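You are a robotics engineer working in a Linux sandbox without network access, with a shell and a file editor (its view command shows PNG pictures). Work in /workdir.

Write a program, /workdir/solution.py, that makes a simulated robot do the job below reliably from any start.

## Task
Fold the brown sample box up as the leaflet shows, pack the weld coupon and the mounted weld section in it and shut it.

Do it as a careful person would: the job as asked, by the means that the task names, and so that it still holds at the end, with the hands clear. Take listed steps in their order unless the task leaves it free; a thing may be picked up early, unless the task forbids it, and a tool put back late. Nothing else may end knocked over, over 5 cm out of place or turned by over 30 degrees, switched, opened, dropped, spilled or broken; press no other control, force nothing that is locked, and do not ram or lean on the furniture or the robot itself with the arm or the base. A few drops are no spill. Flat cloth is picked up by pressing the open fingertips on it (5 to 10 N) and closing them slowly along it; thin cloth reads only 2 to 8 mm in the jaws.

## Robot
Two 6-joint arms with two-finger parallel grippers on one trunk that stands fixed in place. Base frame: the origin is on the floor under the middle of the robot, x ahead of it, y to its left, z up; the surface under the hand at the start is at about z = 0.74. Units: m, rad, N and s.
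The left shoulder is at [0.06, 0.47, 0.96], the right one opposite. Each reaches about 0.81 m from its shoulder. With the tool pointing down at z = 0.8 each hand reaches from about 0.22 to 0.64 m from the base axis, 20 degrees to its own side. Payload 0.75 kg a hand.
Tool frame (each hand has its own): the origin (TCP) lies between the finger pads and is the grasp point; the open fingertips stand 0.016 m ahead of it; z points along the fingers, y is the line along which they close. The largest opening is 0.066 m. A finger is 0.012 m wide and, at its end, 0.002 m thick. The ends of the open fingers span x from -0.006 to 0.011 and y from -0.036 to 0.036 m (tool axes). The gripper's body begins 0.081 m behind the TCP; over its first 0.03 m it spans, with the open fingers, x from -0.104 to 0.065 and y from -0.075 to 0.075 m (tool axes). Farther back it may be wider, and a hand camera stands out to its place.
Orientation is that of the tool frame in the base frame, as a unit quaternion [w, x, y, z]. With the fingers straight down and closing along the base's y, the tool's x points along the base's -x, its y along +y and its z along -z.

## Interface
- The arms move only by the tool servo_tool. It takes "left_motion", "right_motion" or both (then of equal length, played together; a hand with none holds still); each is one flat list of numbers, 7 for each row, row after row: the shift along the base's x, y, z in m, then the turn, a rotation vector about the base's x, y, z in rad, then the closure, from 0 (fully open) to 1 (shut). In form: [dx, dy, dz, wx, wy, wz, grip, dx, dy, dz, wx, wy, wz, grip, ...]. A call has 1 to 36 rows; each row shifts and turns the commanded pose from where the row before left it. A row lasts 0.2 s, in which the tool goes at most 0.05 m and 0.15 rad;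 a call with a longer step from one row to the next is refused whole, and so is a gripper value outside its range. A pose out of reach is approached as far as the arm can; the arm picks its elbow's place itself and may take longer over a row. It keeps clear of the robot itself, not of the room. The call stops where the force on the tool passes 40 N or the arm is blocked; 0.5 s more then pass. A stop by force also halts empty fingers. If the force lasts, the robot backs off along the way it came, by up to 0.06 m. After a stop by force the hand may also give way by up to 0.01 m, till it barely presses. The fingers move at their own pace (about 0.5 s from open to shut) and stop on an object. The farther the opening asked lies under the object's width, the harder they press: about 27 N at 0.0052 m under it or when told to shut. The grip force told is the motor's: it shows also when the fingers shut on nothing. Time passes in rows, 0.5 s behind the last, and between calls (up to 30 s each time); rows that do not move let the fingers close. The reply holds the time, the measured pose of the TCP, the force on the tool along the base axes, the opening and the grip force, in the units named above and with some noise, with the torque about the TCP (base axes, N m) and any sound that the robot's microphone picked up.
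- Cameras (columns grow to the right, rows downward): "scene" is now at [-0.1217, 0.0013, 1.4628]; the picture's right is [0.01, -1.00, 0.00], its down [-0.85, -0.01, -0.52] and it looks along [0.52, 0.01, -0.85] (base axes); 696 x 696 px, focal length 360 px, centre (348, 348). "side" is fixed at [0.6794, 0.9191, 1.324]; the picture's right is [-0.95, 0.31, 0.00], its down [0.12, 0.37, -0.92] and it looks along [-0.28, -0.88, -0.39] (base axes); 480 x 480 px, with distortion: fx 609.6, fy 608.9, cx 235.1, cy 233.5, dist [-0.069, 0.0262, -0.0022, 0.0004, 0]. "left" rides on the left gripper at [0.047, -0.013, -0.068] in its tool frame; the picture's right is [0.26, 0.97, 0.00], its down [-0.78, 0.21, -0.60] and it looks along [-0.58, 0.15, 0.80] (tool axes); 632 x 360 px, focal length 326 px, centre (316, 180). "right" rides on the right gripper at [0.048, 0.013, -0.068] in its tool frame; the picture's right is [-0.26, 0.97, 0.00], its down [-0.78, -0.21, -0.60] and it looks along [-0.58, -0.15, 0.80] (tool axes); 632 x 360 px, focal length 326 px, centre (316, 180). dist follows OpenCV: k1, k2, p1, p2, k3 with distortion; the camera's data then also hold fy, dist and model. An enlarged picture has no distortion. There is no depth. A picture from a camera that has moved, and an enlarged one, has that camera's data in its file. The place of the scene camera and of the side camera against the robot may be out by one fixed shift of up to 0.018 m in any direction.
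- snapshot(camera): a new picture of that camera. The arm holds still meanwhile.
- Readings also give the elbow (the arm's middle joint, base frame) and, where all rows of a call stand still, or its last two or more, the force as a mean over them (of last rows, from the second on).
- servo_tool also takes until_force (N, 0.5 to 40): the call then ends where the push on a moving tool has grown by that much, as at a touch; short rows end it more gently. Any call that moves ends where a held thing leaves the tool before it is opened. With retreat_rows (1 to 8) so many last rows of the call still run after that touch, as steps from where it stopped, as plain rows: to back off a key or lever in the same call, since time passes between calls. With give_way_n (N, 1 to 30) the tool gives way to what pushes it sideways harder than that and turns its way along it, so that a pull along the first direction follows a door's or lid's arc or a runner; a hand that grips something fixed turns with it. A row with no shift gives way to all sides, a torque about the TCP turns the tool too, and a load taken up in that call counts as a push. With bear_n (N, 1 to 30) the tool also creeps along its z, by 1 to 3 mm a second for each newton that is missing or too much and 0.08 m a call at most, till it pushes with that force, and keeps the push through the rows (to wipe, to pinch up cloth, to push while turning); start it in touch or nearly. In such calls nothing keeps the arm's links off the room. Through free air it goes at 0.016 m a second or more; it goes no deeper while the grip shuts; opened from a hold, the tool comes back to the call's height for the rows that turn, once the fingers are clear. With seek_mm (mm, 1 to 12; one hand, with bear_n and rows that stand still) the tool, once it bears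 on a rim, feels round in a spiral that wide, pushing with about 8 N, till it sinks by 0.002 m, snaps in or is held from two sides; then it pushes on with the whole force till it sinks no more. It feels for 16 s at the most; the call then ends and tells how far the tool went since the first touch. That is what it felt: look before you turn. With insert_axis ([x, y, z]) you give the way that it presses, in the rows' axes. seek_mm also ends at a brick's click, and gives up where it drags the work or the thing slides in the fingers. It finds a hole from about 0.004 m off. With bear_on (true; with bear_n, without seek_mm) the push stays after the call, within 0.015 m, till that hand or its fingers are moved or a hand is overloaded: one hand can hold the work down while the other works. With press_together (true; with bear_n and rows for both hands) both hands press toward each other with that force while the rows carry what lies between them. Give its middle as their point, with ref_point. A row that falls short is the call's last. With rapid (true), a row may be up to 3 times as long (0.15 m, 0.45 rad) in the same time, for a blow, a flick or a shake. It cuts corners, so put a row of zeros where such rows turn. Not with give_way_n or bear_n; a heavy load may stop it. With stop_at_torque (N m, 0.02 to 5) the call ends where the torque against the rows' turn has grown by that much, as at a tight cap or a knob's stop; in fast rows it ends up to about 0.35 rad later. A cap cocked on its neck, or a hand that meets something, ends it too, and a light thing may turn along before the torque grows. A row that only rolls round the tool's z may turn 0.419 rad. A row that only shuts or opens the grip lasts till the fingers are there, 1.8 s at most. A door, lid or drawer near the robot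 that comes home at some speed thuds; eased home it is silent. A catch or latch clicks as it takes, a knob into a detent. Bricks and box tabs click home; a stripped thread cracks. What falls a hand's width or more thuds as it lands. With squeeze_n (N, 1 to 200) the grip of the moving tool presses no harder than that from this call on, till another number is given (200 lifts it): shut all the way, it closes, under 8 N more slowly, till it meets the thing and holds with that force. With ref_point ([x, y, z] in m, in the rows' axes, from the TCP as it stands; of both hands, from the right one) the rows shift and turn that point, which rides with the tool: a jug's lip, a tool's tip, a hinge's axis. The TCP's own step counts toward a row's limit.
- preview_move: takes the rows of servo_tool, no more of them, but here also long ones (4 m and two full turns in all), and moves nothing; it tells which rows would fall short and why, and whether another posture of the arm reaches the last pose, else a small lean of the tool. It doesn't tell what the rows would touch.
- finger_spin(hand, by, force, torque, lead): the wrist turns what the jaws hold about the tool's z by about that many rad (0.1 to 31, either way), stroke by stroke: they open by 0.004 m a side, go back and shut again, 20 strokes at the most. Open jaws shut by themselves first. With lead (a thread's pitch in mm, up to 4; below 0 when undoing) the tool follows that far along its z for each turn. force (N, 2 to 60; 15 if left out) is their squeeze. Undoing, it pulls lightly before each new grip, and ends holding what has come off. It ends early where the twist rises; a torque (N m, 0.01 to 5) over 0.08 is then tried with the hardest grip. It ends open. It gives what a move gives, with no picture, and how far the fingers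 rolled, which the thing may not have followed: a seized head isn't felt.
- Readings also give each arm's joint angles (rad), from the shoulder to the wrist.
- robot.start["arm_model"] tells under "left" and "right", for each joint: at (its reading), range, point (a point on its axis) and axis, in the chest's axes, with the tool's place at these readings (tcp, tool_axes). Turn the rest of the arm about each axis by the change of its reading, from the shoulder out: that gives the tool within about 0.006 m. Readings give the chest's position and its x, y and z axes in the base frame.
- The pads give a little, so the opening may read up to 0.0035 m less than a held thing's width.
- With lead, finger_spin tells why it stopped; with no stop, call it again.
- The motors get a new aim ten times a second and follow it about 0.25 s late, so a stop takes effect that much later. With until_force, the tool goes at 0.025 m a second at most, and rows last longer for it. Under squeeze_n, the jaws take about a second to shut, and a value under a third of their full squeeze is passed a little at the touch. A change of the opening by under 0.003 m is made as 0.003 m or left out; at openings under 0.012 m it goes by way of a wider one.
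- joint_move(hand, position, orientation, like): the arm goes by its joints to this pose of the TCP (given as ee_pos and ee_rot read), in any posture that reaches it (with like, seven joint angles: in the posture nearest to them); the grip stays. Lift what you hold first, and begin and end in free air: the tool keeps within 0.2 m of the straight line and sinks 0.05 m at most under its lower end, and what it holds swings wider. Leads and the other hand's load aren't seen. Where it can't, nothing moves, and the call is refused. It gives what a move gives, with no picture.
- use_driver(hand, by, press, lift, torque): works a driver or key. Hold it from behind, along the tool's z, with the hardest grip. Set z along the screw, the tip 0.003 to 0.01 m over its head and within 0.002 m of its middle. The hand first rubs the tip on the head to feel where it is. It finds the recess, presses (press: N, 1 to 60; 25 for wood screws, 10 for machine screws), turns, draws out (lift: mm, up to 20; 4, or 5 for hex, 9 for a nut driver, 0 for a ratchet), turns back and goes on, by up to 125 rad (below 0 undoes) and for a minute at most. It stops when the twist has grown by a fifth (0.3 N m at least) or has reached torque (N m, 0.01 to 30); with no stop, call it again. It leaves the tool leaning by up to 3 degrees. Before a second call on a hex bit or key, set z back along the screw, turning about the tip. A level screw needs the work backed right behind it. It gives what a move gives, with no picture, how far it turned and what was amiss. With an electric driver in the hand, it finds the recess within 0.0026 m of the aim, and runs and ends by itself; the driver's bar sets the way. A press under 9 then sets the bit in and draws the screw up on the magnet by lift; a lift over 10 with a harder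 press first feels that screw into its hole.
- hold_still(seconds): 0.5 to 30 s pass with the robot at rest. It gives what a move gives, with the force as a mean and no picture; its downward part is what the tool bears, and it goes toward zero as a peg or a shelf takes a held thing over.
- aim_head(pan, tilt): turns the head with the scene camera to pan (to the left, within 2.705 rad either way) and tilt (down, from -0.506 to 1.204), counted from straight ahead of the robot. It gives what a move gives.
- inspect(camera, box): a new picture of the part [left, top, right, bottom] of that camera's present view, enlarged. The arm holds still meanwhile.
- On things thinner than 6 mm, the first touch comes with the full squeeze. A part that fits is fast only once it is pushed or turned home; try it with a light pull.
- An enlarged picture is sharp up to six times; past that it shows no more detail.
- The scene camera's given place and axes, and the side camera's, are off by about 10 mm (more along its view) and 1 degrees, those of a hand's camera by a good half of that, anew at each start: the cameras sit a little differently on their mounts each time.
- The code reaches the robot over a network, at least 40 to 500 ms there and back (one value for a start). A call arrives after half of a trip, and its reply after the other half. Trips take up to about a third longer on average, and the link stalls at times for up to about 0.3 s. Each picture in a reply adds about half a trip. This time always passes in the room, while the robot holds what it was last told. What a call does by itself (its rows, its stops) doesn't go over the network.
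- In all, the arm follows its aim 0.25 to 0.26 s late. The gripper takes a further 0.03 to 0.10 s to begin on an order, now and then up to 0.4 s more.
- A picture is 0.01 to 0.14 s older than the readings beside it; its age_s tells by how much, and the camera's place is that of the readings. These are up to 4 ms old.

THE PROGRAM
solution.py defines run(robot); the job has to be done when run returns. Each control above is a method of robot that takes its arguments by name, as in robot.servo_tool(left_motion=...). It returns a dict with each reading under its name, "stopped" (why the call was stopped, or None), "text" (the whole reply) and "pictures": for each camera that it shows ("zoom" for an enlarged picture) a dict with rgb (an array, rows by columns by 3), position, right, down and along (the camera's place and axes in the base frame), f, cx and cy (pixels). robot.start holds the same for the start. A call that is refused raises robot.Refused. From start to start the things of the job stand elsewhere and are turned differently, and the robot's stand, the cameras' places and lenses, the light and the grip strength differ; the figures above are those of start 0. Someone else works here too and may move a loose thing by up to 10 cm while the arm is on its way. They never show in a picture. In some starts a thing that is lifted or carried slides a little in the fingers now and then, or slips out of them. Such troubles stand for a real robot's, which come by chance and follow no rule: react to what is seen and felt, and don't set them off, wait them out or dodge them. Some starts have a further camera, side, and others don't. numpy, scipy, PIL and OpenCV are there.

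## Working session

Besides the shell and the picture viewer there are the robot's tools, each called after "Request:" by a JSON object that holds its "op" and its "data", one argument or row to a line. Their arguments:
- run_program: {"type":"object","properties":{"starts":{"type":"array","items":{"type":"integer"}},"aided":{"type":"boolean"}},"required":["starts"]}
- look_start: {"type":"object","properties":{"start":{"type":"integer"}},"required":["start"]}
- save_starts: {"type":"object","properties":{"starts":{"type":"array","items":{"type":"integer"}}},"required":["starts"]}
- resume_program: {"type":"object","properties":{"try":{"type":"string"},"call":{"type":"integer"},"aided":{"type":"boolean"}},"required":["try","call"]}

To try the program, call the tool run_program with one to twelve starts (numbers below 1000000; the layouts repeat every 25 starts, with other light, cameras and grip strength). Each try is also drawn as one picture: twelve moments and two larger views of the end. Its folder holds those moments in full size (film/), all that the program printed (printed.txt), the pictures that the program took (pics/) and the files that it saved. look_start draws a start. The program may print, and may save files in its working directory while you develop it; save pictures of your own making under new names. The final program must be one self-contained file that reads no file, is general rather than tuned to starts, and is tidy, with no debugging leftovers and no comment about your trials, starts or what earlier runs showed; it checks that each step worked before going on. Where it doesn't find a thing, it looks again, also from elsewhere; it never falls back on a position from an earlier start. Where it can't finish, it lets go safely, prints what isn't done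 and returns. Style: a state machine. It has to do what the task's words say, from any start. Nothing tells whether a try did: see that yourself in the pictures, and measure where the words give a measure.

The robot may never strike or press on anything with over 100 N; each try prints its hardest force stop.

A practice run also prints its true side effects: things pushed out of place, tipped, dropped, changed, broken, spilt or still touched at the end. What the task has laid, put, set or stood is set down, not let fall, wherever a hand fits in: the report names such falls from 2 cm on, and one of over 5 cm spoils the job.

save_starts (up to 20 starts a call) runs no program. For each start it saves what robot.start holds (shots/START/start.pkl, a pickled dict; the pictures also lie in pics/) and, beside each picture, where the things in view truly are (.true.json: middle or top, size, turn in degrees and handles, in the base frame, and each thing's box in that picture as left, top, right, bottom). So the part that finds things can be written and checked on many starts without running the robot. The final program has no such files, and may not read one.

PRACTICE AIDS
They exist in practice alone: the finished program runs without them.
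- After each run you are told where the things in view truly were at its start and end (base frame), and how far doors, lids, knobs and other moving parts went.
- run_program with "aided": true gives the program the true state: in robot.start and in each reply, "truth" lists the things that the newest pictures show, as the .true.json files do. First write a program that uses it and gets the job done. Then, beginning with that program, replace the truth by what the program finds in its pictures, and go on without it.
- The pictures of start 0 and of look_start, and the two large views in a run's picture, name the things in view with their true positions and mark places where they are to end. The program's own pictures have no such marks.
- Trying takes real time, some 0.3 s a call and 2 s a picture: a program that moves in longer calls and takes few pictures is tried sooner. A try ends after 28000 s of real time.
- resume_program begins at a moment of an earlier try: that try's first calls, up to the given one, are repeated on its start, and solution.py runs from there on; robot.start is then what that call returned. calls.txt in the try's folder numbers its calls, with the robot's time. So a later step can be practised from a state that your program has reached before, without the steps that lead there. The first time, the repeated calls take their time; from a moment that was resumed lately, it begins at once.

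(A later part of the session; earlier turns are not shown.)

```bash
cd /workdir/dev; cat g_cal.py; cat c_plan.py; cat ../runs/054_start0/out.txt | head -5; ls ../runs/054_start0 ../runs/054_start0/pics | head -30; cat ../runs/054_start20/out.txt | head -40
```

```text
# ---------------------------------------------------------------- calibrating cameras and arms on the flat blank

MOUNT_SPREAD = np.r_[[0.007] * 3, [rad(0.45)] * 3]
SCENE_SPREAD = np.r_[[0.014] * 3, [rad(1.0)] * 3]
FAULT_SPREAD = np.r_[rad([0.8, 1.3, 1.2, 2.0, 2.0, 3.0]), 0.006, 0.003, 0.003, rad([0.5, 0.5]), [0.0008] * 3, [rad(0.2)] * 3]
REPEATS_WITHIN = np.r_[[0.0004] * 3, [0.001] * 3]


def finger_mask(pictures):
    """The fingers are what stays dark in all of a hand camera's pictures."""
    grey = np.percentile([picture["rgb"].mean(2) for picture in pictures], 75, axis=0).astype(np.float32)
    grey = cv2.resize(grey, None, fx=2, fy=2)
    level = cv2.threshold(np.uint8(grey), 0, 1, cv2.THRESH_OTSU)[0]
    low, high = cv2.erode(grey, np.ones((15, 15))), cv2.dilate(grey, np.ones((15, 15)))
    return np.uint8(np.where((low < level) & (high > 1.6 * low + 5), grey < (low + high) / 2, grey < min(level, 0.55 * np.percentile(grey, 70))))


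def fit_mount(view, reading, mask):
    """The hand camera's place and axes in the tool's frame, from the outline of the open fingers."""
    p, R = (view.p - reading[0]) @ reading[1], reading[1].T @ view.R
    contours = sorted(cv2.findContours(mask, cv2.RETR_EXTERNAL, cv2.CHAIN_APPROX_NONE)[0], key=cv2.contourArea)[-2:]
    outlines = {}
    for side, contour in zip((-1, 1), sorted(contours, key=lambda c: c[:, 0, 0].mean())):
        uv = (contour[:, 0] + 0.5) / 2
        off_tip = np.linalg.norm(uv - uv[np.argmax(uv @ [-side, -1])], axis=1)
        hull = ConvexHull(uv[off_tip < 150]).equations
        outlines[side] = uv[(off_tip < 115) & ((uv @ hull[:, :2].T + hull[:, 2]).max(1) > -1.5)][::3]

    def misses(x):
        parts = [x / MOUNT_SPREAD]
        for side, uv in outlines.items():
            seen = (FINGER_END[side] - p - x[:3]) @ R @ rot(x[3:])
            hull = ConvexHull(seen[:, :2] / seen[:, 2:] * view.f + view.centre).equations
            parts.append((uv @ hull[:, :2].T + hull[:, 2]).max(1) + 0.25)
        return np.concatenate(parts)

    fit = least_squares(misses, np.zeros(6), loss="soft_l1", x_scale=MOUNT_SPREAD)
    if len(outlines) < 2 or np.median(abs(fit.fun)) > 0.7:
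        raise Trouble("a hand camera does not show its fingers clearly")
    return p + fit.x[:3], R @ rot(fit.x[3:])


def shift_onto_card(view, box, card, reach, scale=4):
    """By how many pixels the picture has the box away from where it is expected, and how well it fits there."""
    small = cv2.resize((card * (1 - view.hidden)).astype(np.float32), tuple(view.size // scale), interpolation=cv2.INTER_AREA)
    score = cv2.matchTemplate(silhouette(view, box, scale, reach), small, cv2.TM_CCORR)
    row, column = np.unravel_index(score.argmax(), score.shape)
    return reach - scale * np.array([column, row]), score.max()


def locate_camera(view, blank, reaches):
    """Moves the view's camera to where the blank's outline fits; returns how surely, and the share of the outline that fits."""
    moved, prior = np.zeros(6), np.diag(np.r_[[0.03] * 3, [0.08] * 3] ** -2.0)
    for reach in reaches:
        outline = Outline(view, blank)
        if len(outline.points) < 20:
            return np.zeros((6, 6)), 0
        miss, sure = outline.match(view, reach)
        G = view.gradient(outline.points, outline.normal)
        J = -np.c_[G, np.cross(outline.points - view.p, G)]
        step, information = robust_step(J, miss, sure * outline.free, max(0.7, reach / 4), prior, moved)
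        moved, view.p, view.R = moved + step, view.p + step[:3], rot(step[3:]) @ view.R
    return information - prior, np.mean((abs(miss - J @ step) < 1.5)[outline.free] & (sure[outline.free] > 0.3))


class Sighting:
    """One view of the flat blank, and what it tells of its camera's pose in the blank's frame."""

    def __init__(self, view, hand=None, reading=None, mount=None):
        self.view, self.hand, self.reading, self.mount = view, hand, reading, mount
        self.given, self.weight, self.found = (view.p, view.R), np.zeros((6, 6)), (view.p, view.R)

    def expected(self, x):
        if self.hand:
            p, R = truly(self.hand, faults_of(self.hand, x), *self.reading)
            p, R = p + R @ self.mount[0], R @ self.mount[1]
        else:
            p, R = self.given[0] + x[3:6], rot(x[6:9]) @ self.given[1]
        place = Place(*x[:3])
        return place.local(p), place.R.T @ R

    def measure(self, x, rough):
        view = self.view
        view.p, view.R = self.expected(x)
        if rough and self.hand:
            shift = shift_onto_card(view, Box(), np.clip((view.warm - 0.07) / 0.05, -1, 1), 96)[0]
            view.R = view.R @ rot([shift[1] / view.f, -shift[0] / view.f, 0])
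        information, self.fits = locate_camera(view, Box(), (24, 16, 16, 10, 10, 6, 4, 3, 3) if rough else (6, 4, 3, 3))
        information = information * (self.fits > 0.6) + np.eye(6)
        self.weight = np.linalg.cholesky(np.linalg.inv(np.linalg.inv(information) + np.diag(REPEATS_WITHIN ** 2))).T
        self.found = view.p, view.R

    def misses(self, x):
        p, R = self.expected(x)
        return self.weight @ np.r_[p - self.found[0], rotvec(R @ self.found[1].T)]


def faults_of(hand, x):
    return x[9:].reshape(2, -1)[HANDS.index(hand)]


def adjust(sightings, x):
    """The blank's place, the scene camera's fault and both arms' faults that agree best with all sightings."""
    spread = np.r_[1, 1, 1, SCENE_SPREAD, FAULT_SPREAD, FAULT_SPREAD]
    middle = np.r_[x[:3], np.zeros(len(x) - 3)]

    def misses(y):
        parts = [sighting.misses(y) for sighting in sightings]
        return np.concatenate([(y - middle) / spread, *(part / (1 + part @ part / 25) ** 0.35 for part in parts)])

    return least_squares(misses, x, x_scale=np.minimum(spread, 0.02), max_nfev=20).x


def viewpoints(hand, place, room, count=8):
    """Postures, as unlike each other as may be, from which this hand's camera has a good view of the blank."""
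    camera, sight = np.array([0.047, 0.0, -0.068]), unit([-0.43, 0.15 if hand == "left" else -0.15, 0.9])
    strokes = []
    for R, y, height in product(any_roll(tool_directions((0, 15, 30, 42), 30)), (-90, 40, 190), (0.1, 0.16)):
        way = R @ sight
        eye = spot(0, y) + way * (height + R[2] @ camera) / min(way[2], -0.1)
        if way[2] < -0.75 and place.world(np.array([eye, spot(0, y)]))[:, 0].min() > IN_SIGHT + 0.02:
            strokes.append(Stroke(R, 0, 0.0, [eye + R @ (TIP - camera)]))
    choices = Choices(strokes, [Box()], ())
    cost, q = choices.costs(hand, [place], room)
    if np.sum(cost < WORST) < count:
        raise Trouble(f"the {hand} hand cannot get a view of the blank")
    q = np.array([q[i][0, 0] for i in np.argsort(cost)[:max(count, np.sum(cost < 1.2))]])
    chosen = [q[0]]
    while len(chosen) < count:
        chosen.append(q[np.linalg.norm((q[:, None] - chosen) * [3, 3, 2, 1.5, 2, 1], axis=2).min(1).argmax()])
    return sorted(chosen, key=lambda joints: joints[5])


# ---------------------------------------------------------------- choosing how to hold the hands

HOVER, WORST = 0.10, 8.0
HOME = {hand: inverse(hand, np.array([0.27, s * 0.42, 1.03]), frame(-UP, np.array([s * 0.2, 1.0, 0.0])))
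        for hand, s in (("left", 1), ("right", -1))}


def tool_directions(tilts, step=15):
    return np.array([[np.sin(t) * np.cos(a), np.sin(t) * np.sin(a), -np.cos(t)]
                     for t in rad(tilts) for a in rad(np.arange(0, 360 if t else 1, step))])


AROUND = np.array([[np.cos(e) * np.cos(a), np.cos(e) * np.sin(a), np.sin(e)]
                   for e in rad(np.arange(-48, 49, 12)) for a in rad(np.arange(0, 360, 12))])


def any_roll(directions, step=30):
    return np.array([frame(z, np.array([0.0, 1.0, 0.0])) @ turn(2, a)
                     for z in directions for a in rad(np.arange(0, 360, step))])


def overhang(R, side, grip):
    """How far the lowest corner of a fingertip lies under its inner edge."""
    corners = np.vstack([FINGER[s].corners - TIP for s in ((side,) if side else (-1, 1))])
    return -(corners @ R[2]).min()


def crowding(gap, wanted):
    return np.where(gap < 0, np.inf, 4 * np.maximum(0, 1 - gap / wanted) ** 2)


def forearm(hand, q):
    return np.linspace(*forward(hand, q)[3][2:4], 6)


class Room:
    """The table's edges, each an outward normal and an offset, and the things that stand around."""

    def __init__(self, edges=((0, 0, -1),), things=()):
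        self.edges, self.things = np.array(edges, float), [PLATFORM, *things]

    def inside(self, points):
        """How far these points lie within the table's edges."""
        return -(points[..., :2] @ self.edges[:, :2].T + self.edges[:, 2]).max(-1)

    def without(self, *things):
        return Room(self.edges, [thing for thing in self.things[1:] if thing not in things])

    def gap(self, points):
        return min(thing.distance(points).min() for thing in self.things)


class Stroke:
    """One way for a hand to do a piece of work: a path for one fingertip or for the middle between both (side 0).

    The orientation and the grip are given once, or for each step of the path.
    """

    def __init__(self, R, side, grip, path, cost=0.0, **details):
        self.turns, self.grips = np.reshape(R, (-1, 3, 3)), np.atleast_1d(grip)
        self.R, self.side, self.grip, self.path, self.cost = self.turns[0], side, self.grips[0], np.array(path), cost
        self.point = fingertip(side, self.grip)
        self.tcps = self.path - (self.turns @ np.array([fingertip(side, g) for g in self.grips])[..., None])[..., 0]
        self.__dict__.update(details)


class Choices:
    """The strokes that one hand may choose from. For each step of their paths, `boxes` has the box as it will then be."""

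    def __init__(self, strokes, boxes, touched, brushing=False):
        self.strokes = list(strokes)
        self.paths = np.array([k.path for k in self.strokes])
        steps = np.r_[np.arange(len(boxes)), 0, -1]
        self.tcps = np.array([k.tcps[steps] for k in self.strokes])
        self.tcps[:, -2:] += UP * HOVER
        self.R, self.grips = np.array([k.turns for k in self.strokes]), self.strokes[0].grips
        if self.R.shape[1] > 1 or len(self.grips) > 1:
            self.R, self.grips = self.R[:, steps % self.R.shape[1]], self.grips[steps % len(self.grips)]
        self.wrists = self.tcps - self.R[..., 2] * HAND_LENGTH
        self.wrist_terms = np.ascontiguousarray(np.dstack([self.wrists, np.sum(self.wrists ** 2, -1)]).swapaxes(0, 1))
        self.corners = (np.array([hand_corners(g) for g in self.grips]) @ np.swapaxes(self.R, -1, -2)).astype(np.float32)
        low = (self.corners[:, :, :len(PALM_CORNERS), 2].min(2) + self.tcps[..., 2]).min(1) - TABLE
        self.cost = np.array([k.cost for k in self.strokes]) + crowding(low - 0.004, 0.02)
        self.clouds = [(box.cloud(), box.cloud([n for n in PANELS if n not in touched])) for box in boxes]
        if brushing:
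            self.clouds[1:] = [(rest, rest) for _, rest in self.clouds[1:]]
        self.checked = np.zeros(len(self.strokes), bool)

    def extent(self, directions, steps, which=slice(None)):
        """How far the hand reaches in each direction during these steps."""
        directions = directions.T.astype(np.float32)
        corners = np.ascontiguousarray(np.moveaxis(self.corners[which], 2, 0))
        reach = (corners.reshape(-1, 3) @ directions).reshape(*corners.shape[:3], directions.shape[1]).max(0)
        return (reach + self.tcps[which].astype(np.float32) @ directions)[:, steps].max(1)

    def check_box(self, i):
        """Adds the cost of coming near the box, on the way down, at work and on the way up, and returns it."""
        k, palm, finger = self.strokes[i], np.inf, np.inf
        for j, up in [(j, 0) for j in range(len(k.path))] + [(j, up) for j in (0, -1) for up in (0.3, 0.7)]:
            R, grip = k.turns[j % len(k.turns)], k.grips[j % len(k.grips)]
            whole, rest = ((cloud - k.tcps[j] - UP * HOVER * up) @ R for cloud in self.clouds[j])
            whole, rest = (cloud[(abs(cloud - [-0.02, 0, -0.07]) < [0.11, 0.1, 0.1]).all(1)] for cloud in (whole, rest))
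            palm = min(palm, palm_gap(whole))
            finger = min(finger, *(finger_gap(side, grip, rest if k.side in (0, side) else whole) for side in (-1, 1)))
        extra = crowding(palm - 0.003, 0.02) + crowding(finger - 0.002, 0.008)
        self.cost[i] += extra
        self.checked[i] = True
        return extra

    def costs(self, hand, places, room, limit=WORST):
        """The cost of each stroke with the box at each of these places in turn, and the joint angles along those under the limit."""
        near = np.flatnonzero(self.cost < limit)
        for place in places:
            shoulder = place.local(SHOULDER[hand])
            stretch = (self.wrist_terms @ np.r_[-2 * shoulder, 1]).max(0) + shoulder @ shoulder
            near = near[stretch[near] < (UPPER_ARM + FOREARM) ** 2]
        cost = np.full(len(self.cost), np.inf)
        if not len(near):
            return cost, {}
        q = inverse(hand, np.stack([place.world(self.tcps[near]) for place in places], 1),
                    np.array([place.R for place in places])[:, None] @ self.R[near, None])
        strains = strain(q).max(1)
        cost[near] = self.cost[near] + np.maximum(strains[:, :-2].max(1), 0.3 * strains[:, -2:].max(1))
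        q, near = q[cost[near] < limit], near[cost[near] < limit]
        chain = q[:, :, np.r_[-2, np.arange(q.shape[2] - 2), -1]]
        jump = np.maximum(*(abs(np.diff(chain, axis=axis)).max((1, 2, 3), initial=0) for axis in (1, 2)))
        gap, paths = np.where(jump > 1.3, -1.0, 1.0), self.paths[near]
        for place in places if len(near) else ():
            gap = np.minimum(gap, np.where(paths[..., 2] < TABLE + 0.012, room.inside(place.world(paths)) - 0.01, 1).min(1))
            for thing in room.things:
                directions, extent = thing.facing
                offset, directions = place.p @ directions.T - extent, directions @ place.R
                rough = np.minimum((self.tcps[near] @ directions.T).min(1) - 0.1, (self.wrists[near] @ directions.T).min(1) - 0.11)
                close = np.flatnonzero(((rough + offset).max(1) < 0.031) & (gap > 0))
                gap[close] = np.minimum(gap[close], (offset - self.extent(-directions, slice(None), near[close])).max(1))
        cost[near] += crowding(gap - 0.006, 0.025)
        return cost, dict(zip(near, q))


class Plan:
    def __init__(self, cost=np.inf, hand=None, worker=None, holder=None):
        self.cost, self.hand, self.worker, self.holder = cost, hand, worker, holder
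        self.strokes = {hand: worker, other(hand): holder} if holder else {hand: worker}


class Job:
    """A piece of work for a working hand and a holding hand, planned in the box's frame.

    The outcome is the box as it should be afterwards.
    Each of the phases names the steps of the worker's and of the holder's path that take place at the same time.
    """

    def __init__(self, outcome, workers, holders=None, phases=((slice(None), slice(None)),)):
        self.outcome, self.workers, self.holders, self.way = outcome, workers, holders, []
        gaps = np.full((len(workers.strokes), 1), np.inf)
        for steps, held in phases if holders else ():
            reach = holders.extent(-AROUND, held)
            gaps = np.minimum(gaps, [-(reach + row).min(1) for row in workers.extent(AROUND, steps)])
        self.together = crowding(gaps - 0.008, 0.025).astype(np.float32)
        self.sweep = thinned(np.vstack([whole for choices in (workers, holders) if choices for whole, _ in choices.clouds]), 0.012)

    def room(self, room):
        """The room, with only those things in it that the hands have to keep off."""
        return room

    def standing(self, room, place):
        """The cost of the box itself standing here."""
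        return crowding(room.gap(place.world(self.sweep)) - 0.002, 0.012) + crowding(room.inside(place.p) - 0.03, 0.05)

    def plan(self, room, *places, limit=WORST):
        """The best pair of strokes; the cost is infinite where there is none under the limit."""
        best, standing = Plan(), max(self.standing(room, place) for place in places)
        for hand in HANDS if standing < limit else ():
            work, joints = self.workers.costs(hand, places, room, limit - standing)
            work += standing
            if work.min() >= limit:
                continue
            hold, held = np.zeros(1), np.broadcast_to(HOME[other(hand)], (1, 1, 3, 6))
            if self.holders:
                hold, held = self.holders.costs(other(hand), places, room, limit - work.min())
            rows, columns = np.flatnonzero(work < limit - hold.min()), np.flatnonzero(hold < limit - work.min())
            total = self.together[np.ix_(rows, columns)] + work[rows, None] + hold[columns]
            while total.size and total.min() < limit:
                row, column = np.unravel_index(total.argmin(), total.shape)
                i, j = rows[row], columns[column]
                if not self.workers.checked[i]:
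                    total[row] += self.workers.check_box(i)
                elif self.holders and not self.holders.checked[j]:
                    total[:, column] += self.holders.check_box(j)
                elif arms_clear({hand: joints[i], other(hand): held[j]}, room):
                    limit = total[row, column]
                    best = Plan(limit, hand, self.workers.strokes[i], self.holders and self.holders.strokes[j])
                else:
                    total[row, column] = np.inf
        return best

    def give_up(self, hands, plan):
        """Lets go of the box in the middle of the work."""
        hands.move({hand: [dict(grip=stroke.grip, rows=3)] for hand, stroke in plan.strokes.items()})
        hands.let_go(*plan.strokes)

    def best_place(self, room, choices, limit=WORST):
        """Of these places, in the order of their own costs, the one where the job goes best even if the box ends up a little off."""
        best = (limit, None)
        for place, extra in choices:
            if extra >= best[0]:
                break
            cost = self.plan(room, place, limit=best[0] - extra).cost
            for shift in ((0.01, 0, 0.04), (-0.01, 0, -0.04), (0, 0.012, -0.04), (0, -0.012, 0.04)):
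                if cost + extra < best[0]:
                    off = Place(*(np.r_[place.p[:2], place.yaw] + shift))
                    cost = max(cost, self.plan(room, off, limit=best[0] - extra).cost)
            if cost + extra < best[0]:
                best = (cost + extra, place)
        return best


def arms_clear(joints, room):
    """Whether the forearms keep off each other and off the things around."""
    left, right = (np.vstack([forearm(hand, q) for q in joints[hand][[0, -1], [0, -3]]]) for hand in HANDS)
    return np.linalg.norm(left[:, None] - right, axis=-1).min() > 0.11 and room.gap(np.vstack([left, right])) > 0.05


class Routes:
    """The places to which the box can be slid from where it stands, and the shortest clear way to each."""

    STEP, BOUNDS = np.array([0.02, 0.03]), np.array([(0.27, -0.36), (0.62, 0.28)])

    def __init__(self, room, box, place):
        first, last = np.sort(np.vstack([(self.BOUNDS - place.p[:2]) / self.STEP, [0, 0]]).astype(int), axis=0)[[0, -1]]
        cells = np.stack(np.meshgrid(*map(np.arange, first, last + 1), indexing="ij"), -1)
        xy, yaws, cloud = place.p[:2] + cells * self.STEP, place.yaw + rad(np.arange(0, 360, 10)), thinned(box.cloud(), 0.018)
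        gaps = np.stack([self.gap(room, cloud, xy, yaw) for yaw in yaws], -1)
        nodes = np.arange(gaps.size).reshape(gaps.shape)
        self.poses = np.c_[np.repeat(xy.reshape(-1, 2), len(yaws), 0), np.tile(yaws, gaps.size // len(yaws))]
        self.start, self.chequered = nodes[(*-first, 0)], np.indices(gaps.shape).sum(0).ravel() % 2 == 0
        toll = np.where(gaps > min(0.003, gaps.flat[self.start] - 0.002), 1 + 3 * np.maximum(0, 1 - gaps / 0.025) ** 2, np.inf).ravel()
        links = []
        for move in filter(any, product((-1, 0, 1), repeat=3)):
            within = ((cells + move[:2] >= first) & (cells + move[:2] <= last)).all(-1)
            a, b = nodes[within].ravel(), np.roll(nodes, np.negative(move), (0, 1, 2))[within].ravel()
            links.append(np.c_[a, b, toll[b] * np.linalg.norm(np.r_[self.STEP, 0.026] * move)])
        a, b, length = np.vstack([link[np.isfinite(link[:, 2])] for link in links]).T
        graph = coo_matrix((length, (a.astype(int), b.astype(int))), (gaps.size,) * 2)
        self.lengths, self.before = dijkstra(graph, indices=self.start, return_predecessors=True)

    @staticmethod
    def gap(room, cloud, xy, yaw):
        """How far the box keeps from things, and its weight from the table's edges, at each of these places."""
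        R = turn(2, yaw)
        gap = np.minimum(*(room.inside(xy + R[:2, 1] * y) for y in (0, 0.09))) - 0.03
        for thing in room.things:
            apart = np.float32(xy @ thing.planes[:, :2].T)[..., None] + np.float32(thing.planes @ np.c_[cloud @ R.T, np.ones(len(cloud))].T)
            gap = np.minimum(gap, apart.max(-2).min(-1))
        return gap

    def places(self):
        """The places that can be reached, the nearest first, each with the cost of getting there."""
        order = np.argsort(self.lengths)[1:np.isfinite(self.lengths).sum()]
        order = order[self.chequered[order]]
        return ((Place(*self.poses[node]), 0.6 + 3 * self.lengths[node]) for node in order)

    def way_to(self, goal):
        apart = np.linalg.norm(self.poses[:, :2] - goal.p[:2], axis=1) + 0.15 * abs(wrap(self.poses[:, 2] - goal.yaw))
        nodes = [np.where(np.isfinite(self.lengths), apart, np.inf).argmin()]
        while nodes[-1] != self.start:
            nodes.append(self.before[nodes[-1]])
        way = [Place(*self.poses[node]) for node in nodes[::-1]]
        return way[:max(1, len(way) - 1)] + [goal] if apart[nodes[0]] < 0.035 else way
1 travel l[266 420 272] e[0 -1 -2] F[4 -1 3] | r[267 -421 272] e[0 0 -2] F[3 0 2] box=(432,-221,137.0,0) 
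2 survey   
calibrate: the left hand cannot get a view of the blank
9 free l[583 -362 271] e[0 0 -1] F[-3 -2 2] | r[-1 243 272] e[0 1 0] F[-1 -2 1]  
10 leave l[583 -362 271] e[0 0 -1] F[-3 0 0] | r[-1 243 272] e[0 1 0] F[-1 -3 0]  
../runs/054_start0:
calls.txt
film
film.png
log.pkl
out.txt
pics
printed.txt
solution.py

../runs/054_start0/pics:
000_left.json
000_left.png
000_right.json
000_right.png
000_scene.json
000_scene.png
000_side.json
000_side.png
004_scene.json
004_scene.png
005_zoom.json
005_zoom.png
006_zoom.json
006_zoom.png
007_zoom.json
007_zoom.png
008_zoom.json
008_zoom.png
009_zoom.json
1 travel l[268 419 273] e[1 -1 -1] F[4 -1 1] | r[266 -420 272] e[-1 1 -2] F[4 1 2] box=(378,-140,128.0,0) 
2 survey   
9 travel l[29 -179 151] e[2 1 -2] F[8 1 1]  
10 tour   
12 travel l[78 -14 150] e[0 2 -1] F[-8 3 -2]  
13 tour   
15 travel l[68 -77 150] e[0 0 -2] F[7 0 0]  
16 tour   
18 travel l[68 -60 85] e[0 0 -2] F[12 -1 0]  
19 tour   
21 travel l[114 -117 151] e[0 -1 -1] F[-7 2 -2]  
22 tour   
24 travel l[74 4 149] e[0 2 -2] F[9 -3 -1]  
25 tour   
27 travel l[81 -180 149] e[-1 -2 -1] F[-10 -1 -1]  
28 tour   
30 travel l[18 -30 88] e[0 3 -2] F[12 -1 1]  
31 tour   
33 travel l[417 -277 279] e[-107 -20 5] F[-5 -2 1]  
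34 travel l[523 -259 272] e[0 -1 -2] F[-3 -3 2]  
35 travel r[22 -84 92] e[0 -1 -1] F[-4 10 1]  
36 tour   
38 travel r[-49 111 145] e[0 0 -3] F[1 -4 -1]  
39 tour   
41 travel r[14 87 89] e[1 0 -2] F[0 0 1]  
42 tour   
44 travel r[-79 -16 149] e[0 0 -2] F[3 7 0]  
45 tour   
47 travel r[78 8 145] e[1 0 -2] F[3 -7 0]  
48 tour   
50 travel r[-114 75 150] e[0 0 -3] F[-3 -5 -2]  
51 tour   
53 travel r[36 57 87] e[-1 0 -2] F[-1 4 2]  
54 tour   
56 travel r[7 -33 84] e[1 0 -2] F[-1 8 0]  
57 tour   
59 travel r[-134 265 272] e[1 -1 -2] F[-1 -4 2]  
  calibrated 62 (376,-137,128) (378,-140,128) [[-1.0, 0.0, 0.24], [-0.71, 0.7, 0.17], [0.7, 0.71, -0.78]] [[[0.73, -0.09], [0.47, -0.43]]]
  look 64 (376,-137,128)   | err(0,0,0.0) 
```

```bash
cd /workdir/dev; cat a_geo.py b_arm.py
```

```text
import re
from collections import Counter
from contextlib import suppress
from copy import copy
from functools import cached_property
from itertools import product

import cv2
import numpy as np
from scipy.optimize import least_squares
from scipy.sparse import coo_matrix
from scipy.sparse.csgraph import dijkstra
from scipy.spatial import ConvexHull
from scipy.spatial.distance import cdist
from scipy.spatial.transform import Rotation

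MM = 1e-3
TABLE = 0.74
UP = np.array([0.0, 0.0, 1.0])
HANDS = ("left", "right")
rad, deg = np.radians, np.degrees


# ---------------------------------------------------------------- geometry

def unit(v):
    v = np.asarray(v, float)
    return v / np.linalg.norm(v, axis=-1, keepdims=True)


def rot(v):
    return Rotation.from_rotvec(np.array(v, float)).as_matrix()


def rotvec(R):
    return Rotation.from_matrix(np.array(R)).as_rotvec()


def turn(axis, angle):
    """Rotation matrices about the x (0), y (1) or z (2) axis, for one angle or many."""
    c, s = np.cos(angle), np.sin(angle)
    i, j = (axis + 1) % 3, (axis + 2) % 3
    R = np.zeros(np.shape(angle) + (3, 3))
    R[..., axis, axis] = 1
    R[..., i, i], R[..., j, j], R[..., j, i], R[..., i, j] = c, c, s, -s
    return R


def frame(z, y):
    """Tool orientation with the fingers along z, closing as nearly as may be along y."""
    z = unit(z)
    y = unit(y - z * np.sum(y * z, -1, keepdims=True))
    return np.stack([np.cross(y, z), y, z], -1)


def wrap(angle):
    return (angle + np.pi) % (2 * np.pi) - np.pi


def other(hand):
    return HANDS[hand == "left"]


def outline_points(corners, step):
    corners = np.asarray(corners, float)
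    return np.vstack([np.linspace(a, b, max(1, int(np.ceil(np.linalg.norm(b - a) / step))), endpoint=False)
                      for a, b in zip(corners, np.roll(corners, -1, 0))])


def thinned(points, cell):
    return points[np.unique((points / cell).round(), axis=0, return_index=True)[1]]


class Solid:
    """A convex body: tells how far points lie outside it, and has points of its own."""

    def __init__(self, corners, step=0.015):
        corners = np.asarray(corners, float)
        hull = ConvexHull(corners)
        self.planes = np.unique(hull.equations.round(5), axis=0)
        edges = {tuple(sorted((t[i], t[i - 1]))) for t in hull.simplices for i in range(3)}
        self.points = np.unique(np.vstack([outline_points(corners[list(e)], step) for e in edges]).round(5), axis=0)
        self.corners = corners

    @classmethod
    def block(cls, xs, ys, zs, step=0.015):
        return cls([(x * MM, y * MM, z * MM) for x in xs for y in ys for z in zs], step)

    def distance(self, points):
        return (self.planes[:, :3] @ points.T + self.planes[:, 3:]).max(0)

    @cached_property
    def facing(self):
        """Directions in which a hand over the table may be parted from it, and how far it reaches in each."""
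        normals = self.planes[self.planes @ [0.42, 0, TABLE + 0.1, 1] > -0.45, :3]
        normals = normals[normals[:, 2] > -0.5]
        between = [a * k + b * (1 - k) for i, a in enumerate(normals) for b in normals[:i] if abs(a @ b) < 0.6 for k in (0.3, 0.7)]
        directions = unit([*normals, *between])
        return directions, (self.corners @ directions.T).max(0)


# ---------------------------------------------------------------- the arms' shape

SHOULDER = {"left": np.array([0.06, 0.47, 0.96]), "right": np.array([0.06, -0.47, 0.96])}
UPPER_ARM, FOREARM, HAND_LENGTH, ELBOW_SET = np.hypot(0.06, 0.3), 0.3, 0.1997, np.arctan2(0.06, 0.3)
OPENING, TIP = 0.066, np.array([0.0034, 0.0, 0.016])
PLATFORM = Solid.block((-200, 185), (-620, 620), (770, 835), 1)
PALM = [Solid.block((-37, 37), (-75, 75), (-108, -81)), Solid.block((-32, 32), (-28, 28), (-215, -108), 0.025),
        Solid.block((-104, -37), (-25, 25), (-155, -95), 0.025), Solid.block((37, 66), (-28, 28), (-100, -66), 0.025)]
PALM_POINTS = np.vstack([part.points for part in PALM])
PALM_CORNERS = np.vstack([part.corners for part in PALM])
FINGER = {side: Solid([((x + k * half) * MM, side * y * MM, z * MM) for k in (-1, 1)
                       for x, z, half, ys in ((3.4, 16, 5, (0, 2)), (1, -37, 21, (4, 24)), (0, -59, 29, (6, 26)), (0, -81, 29, (6, 26)))
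                       for y in ys], 0.006) for side in (-1, 1)}


def fingertip(side, grip):
    """The inner edge of one fingertip (side -1 or 1), or the middle between both (0), in the tool's frame."""
    return TIP + [0, side * OPENING / 2 * (1 - grip), 0]


def finger_points(side, grip):
    return FINGER[side].points + fingertip(side, grip) - TIP


def hand_points(grip):
    return np.vstack([PALM_POINTS, finger_points(-1, grip), finger_points(1, grip)])


def hand_corners(grip):
    return np.vstack([PALM_CORNERS, *(FINGER[side].corners + fingertip(side, grip) - TIP for side in (-1, 1))])


def finger_gap(side, grip, points):
    return FINGER[side].distance(points - fingertip(side, grip) + TIP).min(initial=1)


def palm_gap(points):
    return min(part.distance(points).min(initial=1) for part in PALM)


def hand_gap(grip, points):
    """How near these points, given in the tool's frame, come to the hand."""
    return min(palm_gap(points), finger_gap(-1, grip, points), finger_gap(1, grip, points))


def forward(hand, q):
    """TCP, orientation, and the six joints' axes and places."""
    waist = turn(2, q[0])
    elbow = SHOULDER[hand] + waist @ turn(1, q[1] + ELBOW_SET)[:, 2] * UPPER_ARM
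    fore = waist @ turn(1, q[1] + q[2])
    wrist = elbow + fore[:, 2] * FOREARM
    rolled = fore @ turn(2, q[3])
    R = rolled @ turn(1, q[4]) @ turn(2, q[5])
    axes = np.array([UP, waist[:, 1], waist[:, 1], fore[:, 2], rolled[:, 1], R[:, 2]])
    places = np.array([SHOULDER[hand], SHOULDER[hand], elbow, wrist, wrist, wrist])
    return wrist + R[:, 2] * HAND_LENGTH, R, axes, places


def inverse(hand, p, R):
    """Joint angles for one TCP pose or many; an arm that falls short comes out stretched."""
    w = p - R[..., 2] * HAND_LENGTH - SHOULDER[hand]
    c = np.clip((np.sum(w * w, -1) - UPPER_ARM ** 2 - FOREARM ** 2) / (2 * UPPER_ARM * FOREARM), -1, 1)
    bend = np.arccos(c)
    waist = np.arctan2(w[..., 1], w[..., 0])
    lean = (np.arctan2(np.hypot(w[..., 0], w[..., 1]), w[..., 2])
            - np.arctan2(FOREARM * np.sin(bend), UPPER_ARM + FOREARM * c))
    M = np.swapaxes(turn(2, waist) @ turn(1, lean + bend), -1, -2) @ R
    return np.stack([waist, lean - ELBOW_SET, bend + ELBOW_SET, np.arctan2(M[..., 1, 2], M[..., 0, 2]),
                     np.arccos(np.clip(M[..., 2, 2], -1, 1)), np.arctan2(M[..., 2, 1], -M[..., 2, 0])], -1)


def jacobian(hand, q, point):
    _, _, axes, places = forward(hand, q)
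    return np.vstack([np.cross(axes, point - places).T, axes.T])


def strain(q):
    """Cost of a posture: grows toward a stretched elbow, a straight wrist and the joints' ends."""
    bend, roll, pitch, spin = deg(q[..., 2] - ELBOW_SET), abs(deg(q[..., 3])), deg(q[..., 4]), abs(deg(q[..., 5]))
    cost = 0
    for value, easy, limit in ((deg(q[..., 1]), 58, 66), (bend, 40, 14), (pitch, 26, 8), (pitch, 105, 122),
                               (roll, 120, 166), (spin, 135, 168)):
        x = np.maximum(0, (value - easy) / (limit - easy))
        cost = cost + np.where(x > 1, np.inf, 2 * x ** 2)
    return cost


# ---------------------------------------------------------------- the box's shape

CARD, FLEX = 0.0028, 7.0


class Panel:
    """One panel of the flat blank, in mm about the floor's middle, with y toward the lid."""

    def __init__(self, parent, out, hinge, corners):
        self.parent, self.out = parent, np.array([*out, 0.0])
        self.axis = np.cross(self.out, UP)
        self.corners = np.array([(x, y, 0.0) for x, y in corners]) * MM
        self.hinge = self.out * hinge * MM
        self.hinge = self.hinge + self.axis * np.mean(self.corners @ self.axis)
        self.length = np.max((self.corners - self.hinge) @ self.out)
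        self.width = np.ptp(self.corners @ self.axis)
        self.rim = np.mean((self.corners - self.hinge)[(self.corners - self.hinge) @ self.out > self.length - MM] @ self.axis)
        self.solid = Solid(np.vstack([self.corners + UP * CARD / 2, self.corners - UP * CARD / 2]), 1)
        middle = self.corners.mean(0)
        self.points = np.vstack([outline_points(middle + (self.corners - middle) * k, step)
                                 for k, step in ((1, 0.007), (0.65, 0.014), (0.3, 0.014))])

    def at(self, out, along=0.0, up=0.0):
        return self.hinge + self.out * out + self.axis * along + UP * up


def make_panels():
    def mirrored(half):
        return half + [(-x, y) for x, y in reversed(half)]

    panels = {
        "floor": Panel(None, (0, 1), 0, mirrored([(91.5, -81.5), (91.5, 81.5)])),
        "front wall": Panel("floor", (0, -1), 81.5, mirrored([(93, -129.6), (93, -81.5)])),
        "wall top": Panel("front wall", (0, -1), 129.6, mirrored([(89, -136.3), (89, -129.6)])),
        "inner wall": Panel("wall top", (0, -1), 136.3, mirrored(
            [(33.5, -181.2), (33.5, -184.4), (69, -184.4), (69, -181.2), (86.4, -181.2), (89, -136.3)])),
        "back wall": Panel("floor", (0, 1), 81.5, mirrored([(91.5, 81.5), (91.5, 129.7)])),
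        "lid": Panel("back wall", (0, 1), 129.7, mirrored([(87.5, 129.7), (87.5, 282.6)])),
        "flap": Panel("lid", (0, 1), 282.6, mirrored([(81.9, 282.6), (70.5, 322.5)]))}
    for name, s in (("right", 1), ("left", -1)):
        def add(part, parent, out, hinge, corners):
            panels[f"{name} {part}"] = Panel(parent, out, hinge, [(s * x, y) for x, y in corners][::s])

        add("side", "floor", (s, 0), 91.5, [(91.5, -78.5), (139.8, -78.5), (139.8, 78.5), (91.5, 78.5)])
        add("front ear", f"{name} side", (0, -1), 78.3,
            [(95, -137.3), (128.2, -137.3), (137.8, -117.5), (137.8, -78.3), (95, -78.3)])
        add("back ear", f"{name} side", (0, 1), 78.3,
            [(95, 78.3), (137.8, 78.3), (137.8, 113.6), (127.7, 133.4), (95, 133.4)])
        add("wing", "lid", (s, 0), 87, [(87, 135.7), (94.7, 137.4), (103.5, 142.7), (111.2, 152.3), (118.8, 164.6),
                                        (126.9, 179.5), (126.9, 260.5), (87, 275.5)])
    return panels


PANELS = make_panels()


class Box:
    """The box's shape with each crease folded by so many degrees, in a frame that stands under the floor's middle."""

    def __init__(self, angles=None, load=(), R=np.eye(3), p=UP * (TABLE + CARD / 2)):
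        self.angles = {**{name: 0.0 for name in PANELS if name != "floor"}, **(angles or {})}
        self.load, self.frames = load, {"floor": (R, p)}

    def folded(self, angles):
        return Box({**self.angles, **angles}, self.load, *self.frames["floor"])

    def creased(self, name, top):
        """The box as it springs back after this crease has been folded so far."""
        splayed = {ear: -12 for ear, panel in PANELS.items() if panel.parent == name and "ear" in ear}
        return self.folded({name: 0.63 * (top - 14), **splayed})

    @property
    def rolled(self):
        return self.angles["front wall"] > 80 and self.angles["wall top"] + self.angles["inner wall"] > 165

    @property
    def shut(self):
        return self.angles["back wall"] > 80 and self.angles["back wall"] + self.angles["lid"] > 175

    def rocked(self, angle):
        """The box as it is with the raised lid pressed down by this angle: the crease gives, then the tray rises."""
        give = min(angle, FLEX)
        back, pivot = turn(0, -rad(angle - give)), self.point("lid", PANELS["lid"].hinge)
        R, p = self.frames["floor"]
        return Box({**self.angles, "lid": self.angles["lid"] - give}, self.load, back @ R, pivot + back @ (p - pivot))

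    def tipped(self, angle):
        """The box as it is with the back wall flat on the table and the tray turned up by this angle."""
        back, pivot = turn(0, -rad(angle)), self.point("floor", PANELS["back wall"].hinge)
        R, p = self.frames["floor"]
        return Box({**self.angles, "back wall": angle}, self.load, back @ R, pivot + back @ (p - pivot))

    def at(self, place):
        """The box in the base's frame."""
        R, p = self.frames["floor"]
        return Box(self.angles, [place.world(points) for points in self.load], place.R @ R, place.world(p))

    def frame(self, name):
        if name not in self.frames:
            panel = PANELS[name]
            R, p = self.frame(panel.parent)
            fold = rot(panel.axis * rad(self.angles[name]))
            self.frames[name] = R @ fold, p + R @ (panel.hinge - fold @ panel.hinge)
        return self.frames[name]

    def point(self, name, flat_point):
        R, p = self.frame(name)
        return flat_point @ R.T + p

    def cloud(self, names=PANELS):
        return np.vstack([np.zeros((0, 3)), *(self.point(name, PANELS[name].points) for name in names), *self.load])


def spot(x, y, z=2.8):
    """A place in the box's frame, in mm and with z counted from the table."""
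    return np.array([x, y, z]) * MM + UP * TABLE


def flat(x, y, z=1.4):
    """A place on the blank, in mm and with z counted from the middle of the card."""
    return np.array([x, y, z]) * MM


class Place:
    """Where something stands on the table."""

    def __init__(self, x=0.0, y=0.0, yaw=0.0):
        self.p, self.yaw, self.R = np.array([x, y, 0.0]), yaw, turn(2, yaw)

    def world(self, points):
        return points @ self.R.T + self.p

    def local(self, points):
        return (points - self.p) @ self.R

    def of(self, place):
        """The other place as seen from this one."""
        return Place(*self.local(place.p)[:2], place.yaw - self.yaw)

    def then(self, place):
        """The place that is seen like this from this one."""
        return Place(*self.world(place.p)[:2], self.yaw + place.yaw)

    def apart(self, goal):
        return np.linalg.norm(goal.p - self.p) + 0.15 * abs(wrap(goal.yaw - self.yaw))


SECTION, COUPON = "mounted weld section", "weld coupon"
SIZES = {SECTION: np.array([0.04, 0.04, 0.019]), COUPON: np.array([0.08, 0.042, 0.019])}


class Item:
    """A thing to pack, lying on the table or on the box's floor."""

    def __init__(self, name, place, base=TABLE, measured=False):
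        self.name, self.place, self.base, self.round, self.measured = name, place, base, name == SECTION, measured
        angles = rad(np.arange(0, 360, 45))
        rim = np.c_[np.cos(angles), np.sin(angles)] if self.round else np.array([(1, 1), (1, -1), (-1, -1), (-1, 1)])
        self.corners = place.world(np.array([(*(xy * SIZES[name][:2] / 2), base + z) for xy in rim for z in (0, SIZES[name][2])]))

    @cached_property
    def solid(self):
        return Solid(self.corners, 0.008)

    def stowed(self, place):
        """Whether it lies in the box that stands here, clear of where the flap and the wings come down."""
        return self.base > TABLE and (abs(place.local(self.corners)[:, :2] - [0, 0.007]) < [0.083, 0.073]).all()


# ---------------------------------------------------------------- driving the soft arms

STIFFNESS = np.array([65.0, 250.0, 200.0, 60.0, 100.0, 8.0])
SAG = np.array([0.0, 2.07, 1.8, 10.5, 3.5, 0.0]) * 1e-3
STICTION = np.array([1.5, 4.7, 6.3, 2.5, 2.4, 1.9]) * 1e-3
LOAD_STICTION = np.array([0.0, 0.96, 0.0, 0.0, 0.0, 0.0]) * 1e-3


def weight_torque(hand, q):
    _, R, axes, places = forward(hand, q)
    elbow, wrist = places[2], places[3]
    links = ((0.3 * SHOULDER[hand] + 0.7 * elbow, 0.9, 2), ((elbow + wrist) / 2, 1.2, 3), (wrist + R[:, 2] * 0.09, 0.9, 6))
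    return sum(np.sum(axes * np.cross(centre - places, -UP * 9.81 * mass), 1) * (np.arange(6) < joints)
               for centre, mass, joints in links)


def joint_steps(corners):
    return np.vstack([np.linspace(a, b, int(np.abs((b - a) / [0.06, 0.07, 0.1, 0.13, 0.13, 0.13]).max()) + 2)[1:]
                      for a, b in zip(corners, corners[1:])])


def truly(hand, faults, p, R):
    """Where the tool is when it reads this pose. The faults are those of the joints, the shoulder's place and lean, and the tool's."""
    q = inverse(hand, p, R)
    (p0, R0), (p1, R1) = forward(hand, q)[:2], forward(hand, q + faults[:6])[:2]
    lean, R = rot([*faults[9:11], 0]), R1 @ R0.T @ R
    return SHOULDER[hand] + faults[6:9] + lean @ (p + p1 - p0 + R @ faults[11:14] - SHOULDER[hand]), lean @ R @ rot(faults[14:])


def as_read(hand, faults, p, R):
    read = p, R
    for _ in range(3):
        there, turned = truly(hand, faults, *read)
        read = read[0] + p - there, R @ turned.T @ read[1]
    return read


class Trouble(Exception):
    """A move that cannot be made, or did not go as it should."""


class Arm:
    """One arm. Goals are for a point on the tool, in the work's frame; the command leads them by what friction and load take."""

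    def __init__(self, hand, reply):
        self.hand, self.point, self.work, self.faults = hand, TIP, Place(), np.zeros(17)
        self.read(reply)
        self.grip = float(np.clip(1 - self.width / OPENING, 0, 1))
        self.restart()

    def read(self, reply):
        w, x, y, z = reply[self.hand + "_ee_rot"]
        self.reading = np.array(reply[self.hand + "_ee_pos"]), Rotation.from_quat([x, y, z, w]).as_matrix()
        self.p, self.R = truly(self.hand, self.faults, *self.reading)
        self.q = inverse(self.hand, *self.reading)
        self.force, self.width = np.array(reply[self.hand + "_force"]), reply[self.hand + "_gripper_width"]

    def calibrate(self, faults):
        self.goal = truly(self.hand, faults, *as_read(self.hand, self.faults, *self.goal))
        self.faults = faults
        self.p, self.R = truly(self.hand, faults, *self.reading)

    def restart(self):
        """Reckons anew what the arm is commanded to, from where it rests and what it bears."""
        self.goal, self.push, self.lag, self.bias = (self.p, self.R), np.zeros(3), np.zeros(6), np.zeros(6)
        self.command = self.command_for(self.q, -UP * max(0, self.force[2] - 3))

    def command_for(self, q, push):
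        p, R = as_read(self.hand, self.faults, *self.goal)
        weight = weight_torque(self.hand, q)
        lead = ((STICTION + LOAD_STICTION * abs(weight)) * self.lag - SAG * weight
                + jacobian(self.hand, q, p + R @ self.point)[:3].T @ push / STIFFNESS)
        lead = self.bias + jacobian(self.hand, q, p) @ lead
        return p + lead[:3], rot(lead[3:]) @ R

    @property
    def tip(self):
        return self.work.local(self.p + self.R @ self.point)

    @property
    def aim(self):
        return self.work.local(self.goal[0] + self.goal[1] @ self.point)

    @property
    def error(self):
        return self.tip - self.aim

    def register(self):
        """In free air, takes what is left of the error as a mistake about the pose that the robot was commanded to."""
        self.command = (self.command[0] + self.p - self.goal[0], self.command[1] @ self.goal[1].T @ self.R)
        self.goal = (self.p, self.R)

    def anchor(self, mask=np.eye(3)):
        """Takes the place where the tool has been stopped as its goal."""
        self.goal = (self.goal[0] + self.work.R @ mask @ self.error, self.goal[1])

    def correct(self, gain=0.9, mask=np.eye(3)):
        twist = rotvec(self.goal[1] @ self.R.T) * gain
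        self.bias = self.bias + np.r_[-gain * self.work.R @ mask @ self.error - np.cross(twist, self.R @ self.point), twist]

    def joint_way(self, goals, grip):
        """Waypoints that carry the arm through these joint angles, along straight lines in joint space."""
        poses = [forward(self.hand, q)[:2] for q in joint_steps([inverse(self.hand, *self.goal), *goals])]
        return [dict(to=self.work.local(p + R @ self.point), R=self.work.R.T @ R, grip=grip, step=0.05)
                for p, R in poses]

    def rows(self, way):
        """Rows for a list of waypoints (to, R, grip, push, and step or rows to pace them), each with its waypoint's number and the state after it."""
        rows = []
        q = inverse(self.hand, *self.goal)
        for number, w in enumerate(way):
            R, push, grip = self.goal[1], self.push, self.grip
            start = self.goal[0] + R @ self.point
            shift = self.work.R @ (w["to"] - self.aim) if "to" in w else np.zeros(3)
            swing = rotvec(self.work.R @ w["R"] @ R.T) if "R" in w else np.zeros(3)
            n = int(max(w.get("rows", 1), np.ceil(np.linalg.norm(shift) / w.get("step", 0.04) - 1e-6),
                        np.ceil(np.linalg.norm(swing) / 0.13 - 1e-6)))
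            for k in np.arange(1, n + 1) / n:
                tip, Rk = start + shift * k, rot(swing * k) @ R
                self.goal = (tip - Rk @ self.point, Rk)
                self.push = push + (w.get("push", push) - push) * k
                self.grip = grip + (w.get("grip", grip) - grip) * k
                before, q = q, inverse(self.hand, *self.goal)
                self.lag = np.clip(self.lag + (q - before) / 0.003, -1, 1)
                if "heading" in w:
                    motion = np.linalg.pinv(jacobian(self.hand, q, tip), 0.01) @ np.r_[self.work.R @ w["heading"], 0, 0, 0]
                    self.lag = np.clip(motion * 2, -1, 1)
                command = self.command_for(q, self.work.R @ self.push)
                d, r = command[0] - self.command[0], rotvec(command[1] @ self.command[1].T)
                parts = int(max(1, np.ceil(np.linalg.norm(d) / 0.0495), np.ceil(np.linalg.norm(r) / 0.149)))
                self.command = command
                rows += [([*d / parts, *r / parts, np.clip(self.grip, 0, 1)], number, (self.goal, self.push, self.grip))] * parts
        return rows


class Body:
    """Both arms, and the calls that move them."""

    def __init__(self, robot):
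        self.robot = robot
        self.arms = {hand: Arm(hand, robot.start) for hand in HANDS}
        self.sounds = ""

    def move(self, ways, holding=False, retries=4, **options):
        """Plays the hands' waypoints together. Card that merely brushes both fingers and then leaves them does not end the move."""
        rows = {hand: self.arms[hand].rows(way) for hand, way in ways.items()}
        count = max(map(len, rows.values())) + 1
        for r in rows.values():
            r += [([0.0] * 6 + r[-1][0][6:], *r[-1][1:])] * (count - len(r))
        for first in range(0, count, 36):
            reply = self.robot.servo_tool(**{hand + "_motion": [float(x) for row in r[first:first + 36] for x in row[0]]
                                             for hand, r in rows.items()}, **options)
            self.update(reply, ways)
            if not reply["stopped"]:
                continue
            row, rest = re.search(r"row (\d+).*the held thing left", reply["stopped"]), {}
            for hand, arm in self.arms.items():
                last, bias = dict(to=arm.aim, R=arm.work.R.T @ arm.goal[1], grip=arm.grip, push=arm.push), arm.bias
                arm.restart()
                if row and retries and not holding:
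                    arm.bias, rest[hand] = bias, [last]
                    if hand in ways:
                        _, number, (arm.goal, arm.push, arm.grip) = rows[hand][min(first + int(row[1]), count) - 1]
                        rest[hand] = ways[hand][number:] + [last]
            if not rest:
                raise Trouble(reply["stopped"])
            return self.move(rest, holding, retries - 1, **options)

    def update(self, reply, hands=()):
        for arm in self.arms.values():
            arm.read(reply)
        self.sounds += reply["text"]

    def settle(self, *hands, within=0.001, tries=3):
        for _ in range(tries):
            astray = [hand for hand in hands if np.linalg.norm(self.arms[hand].error) > within]
            if not astray:
                return
            for hand in astray:
                self.arms[hand].correct()
            self.move({hand: [{}] for hand in astray})

    def wait(self, seconds):
        self.update(self.robot.hold_still(seconds=seconds))
```

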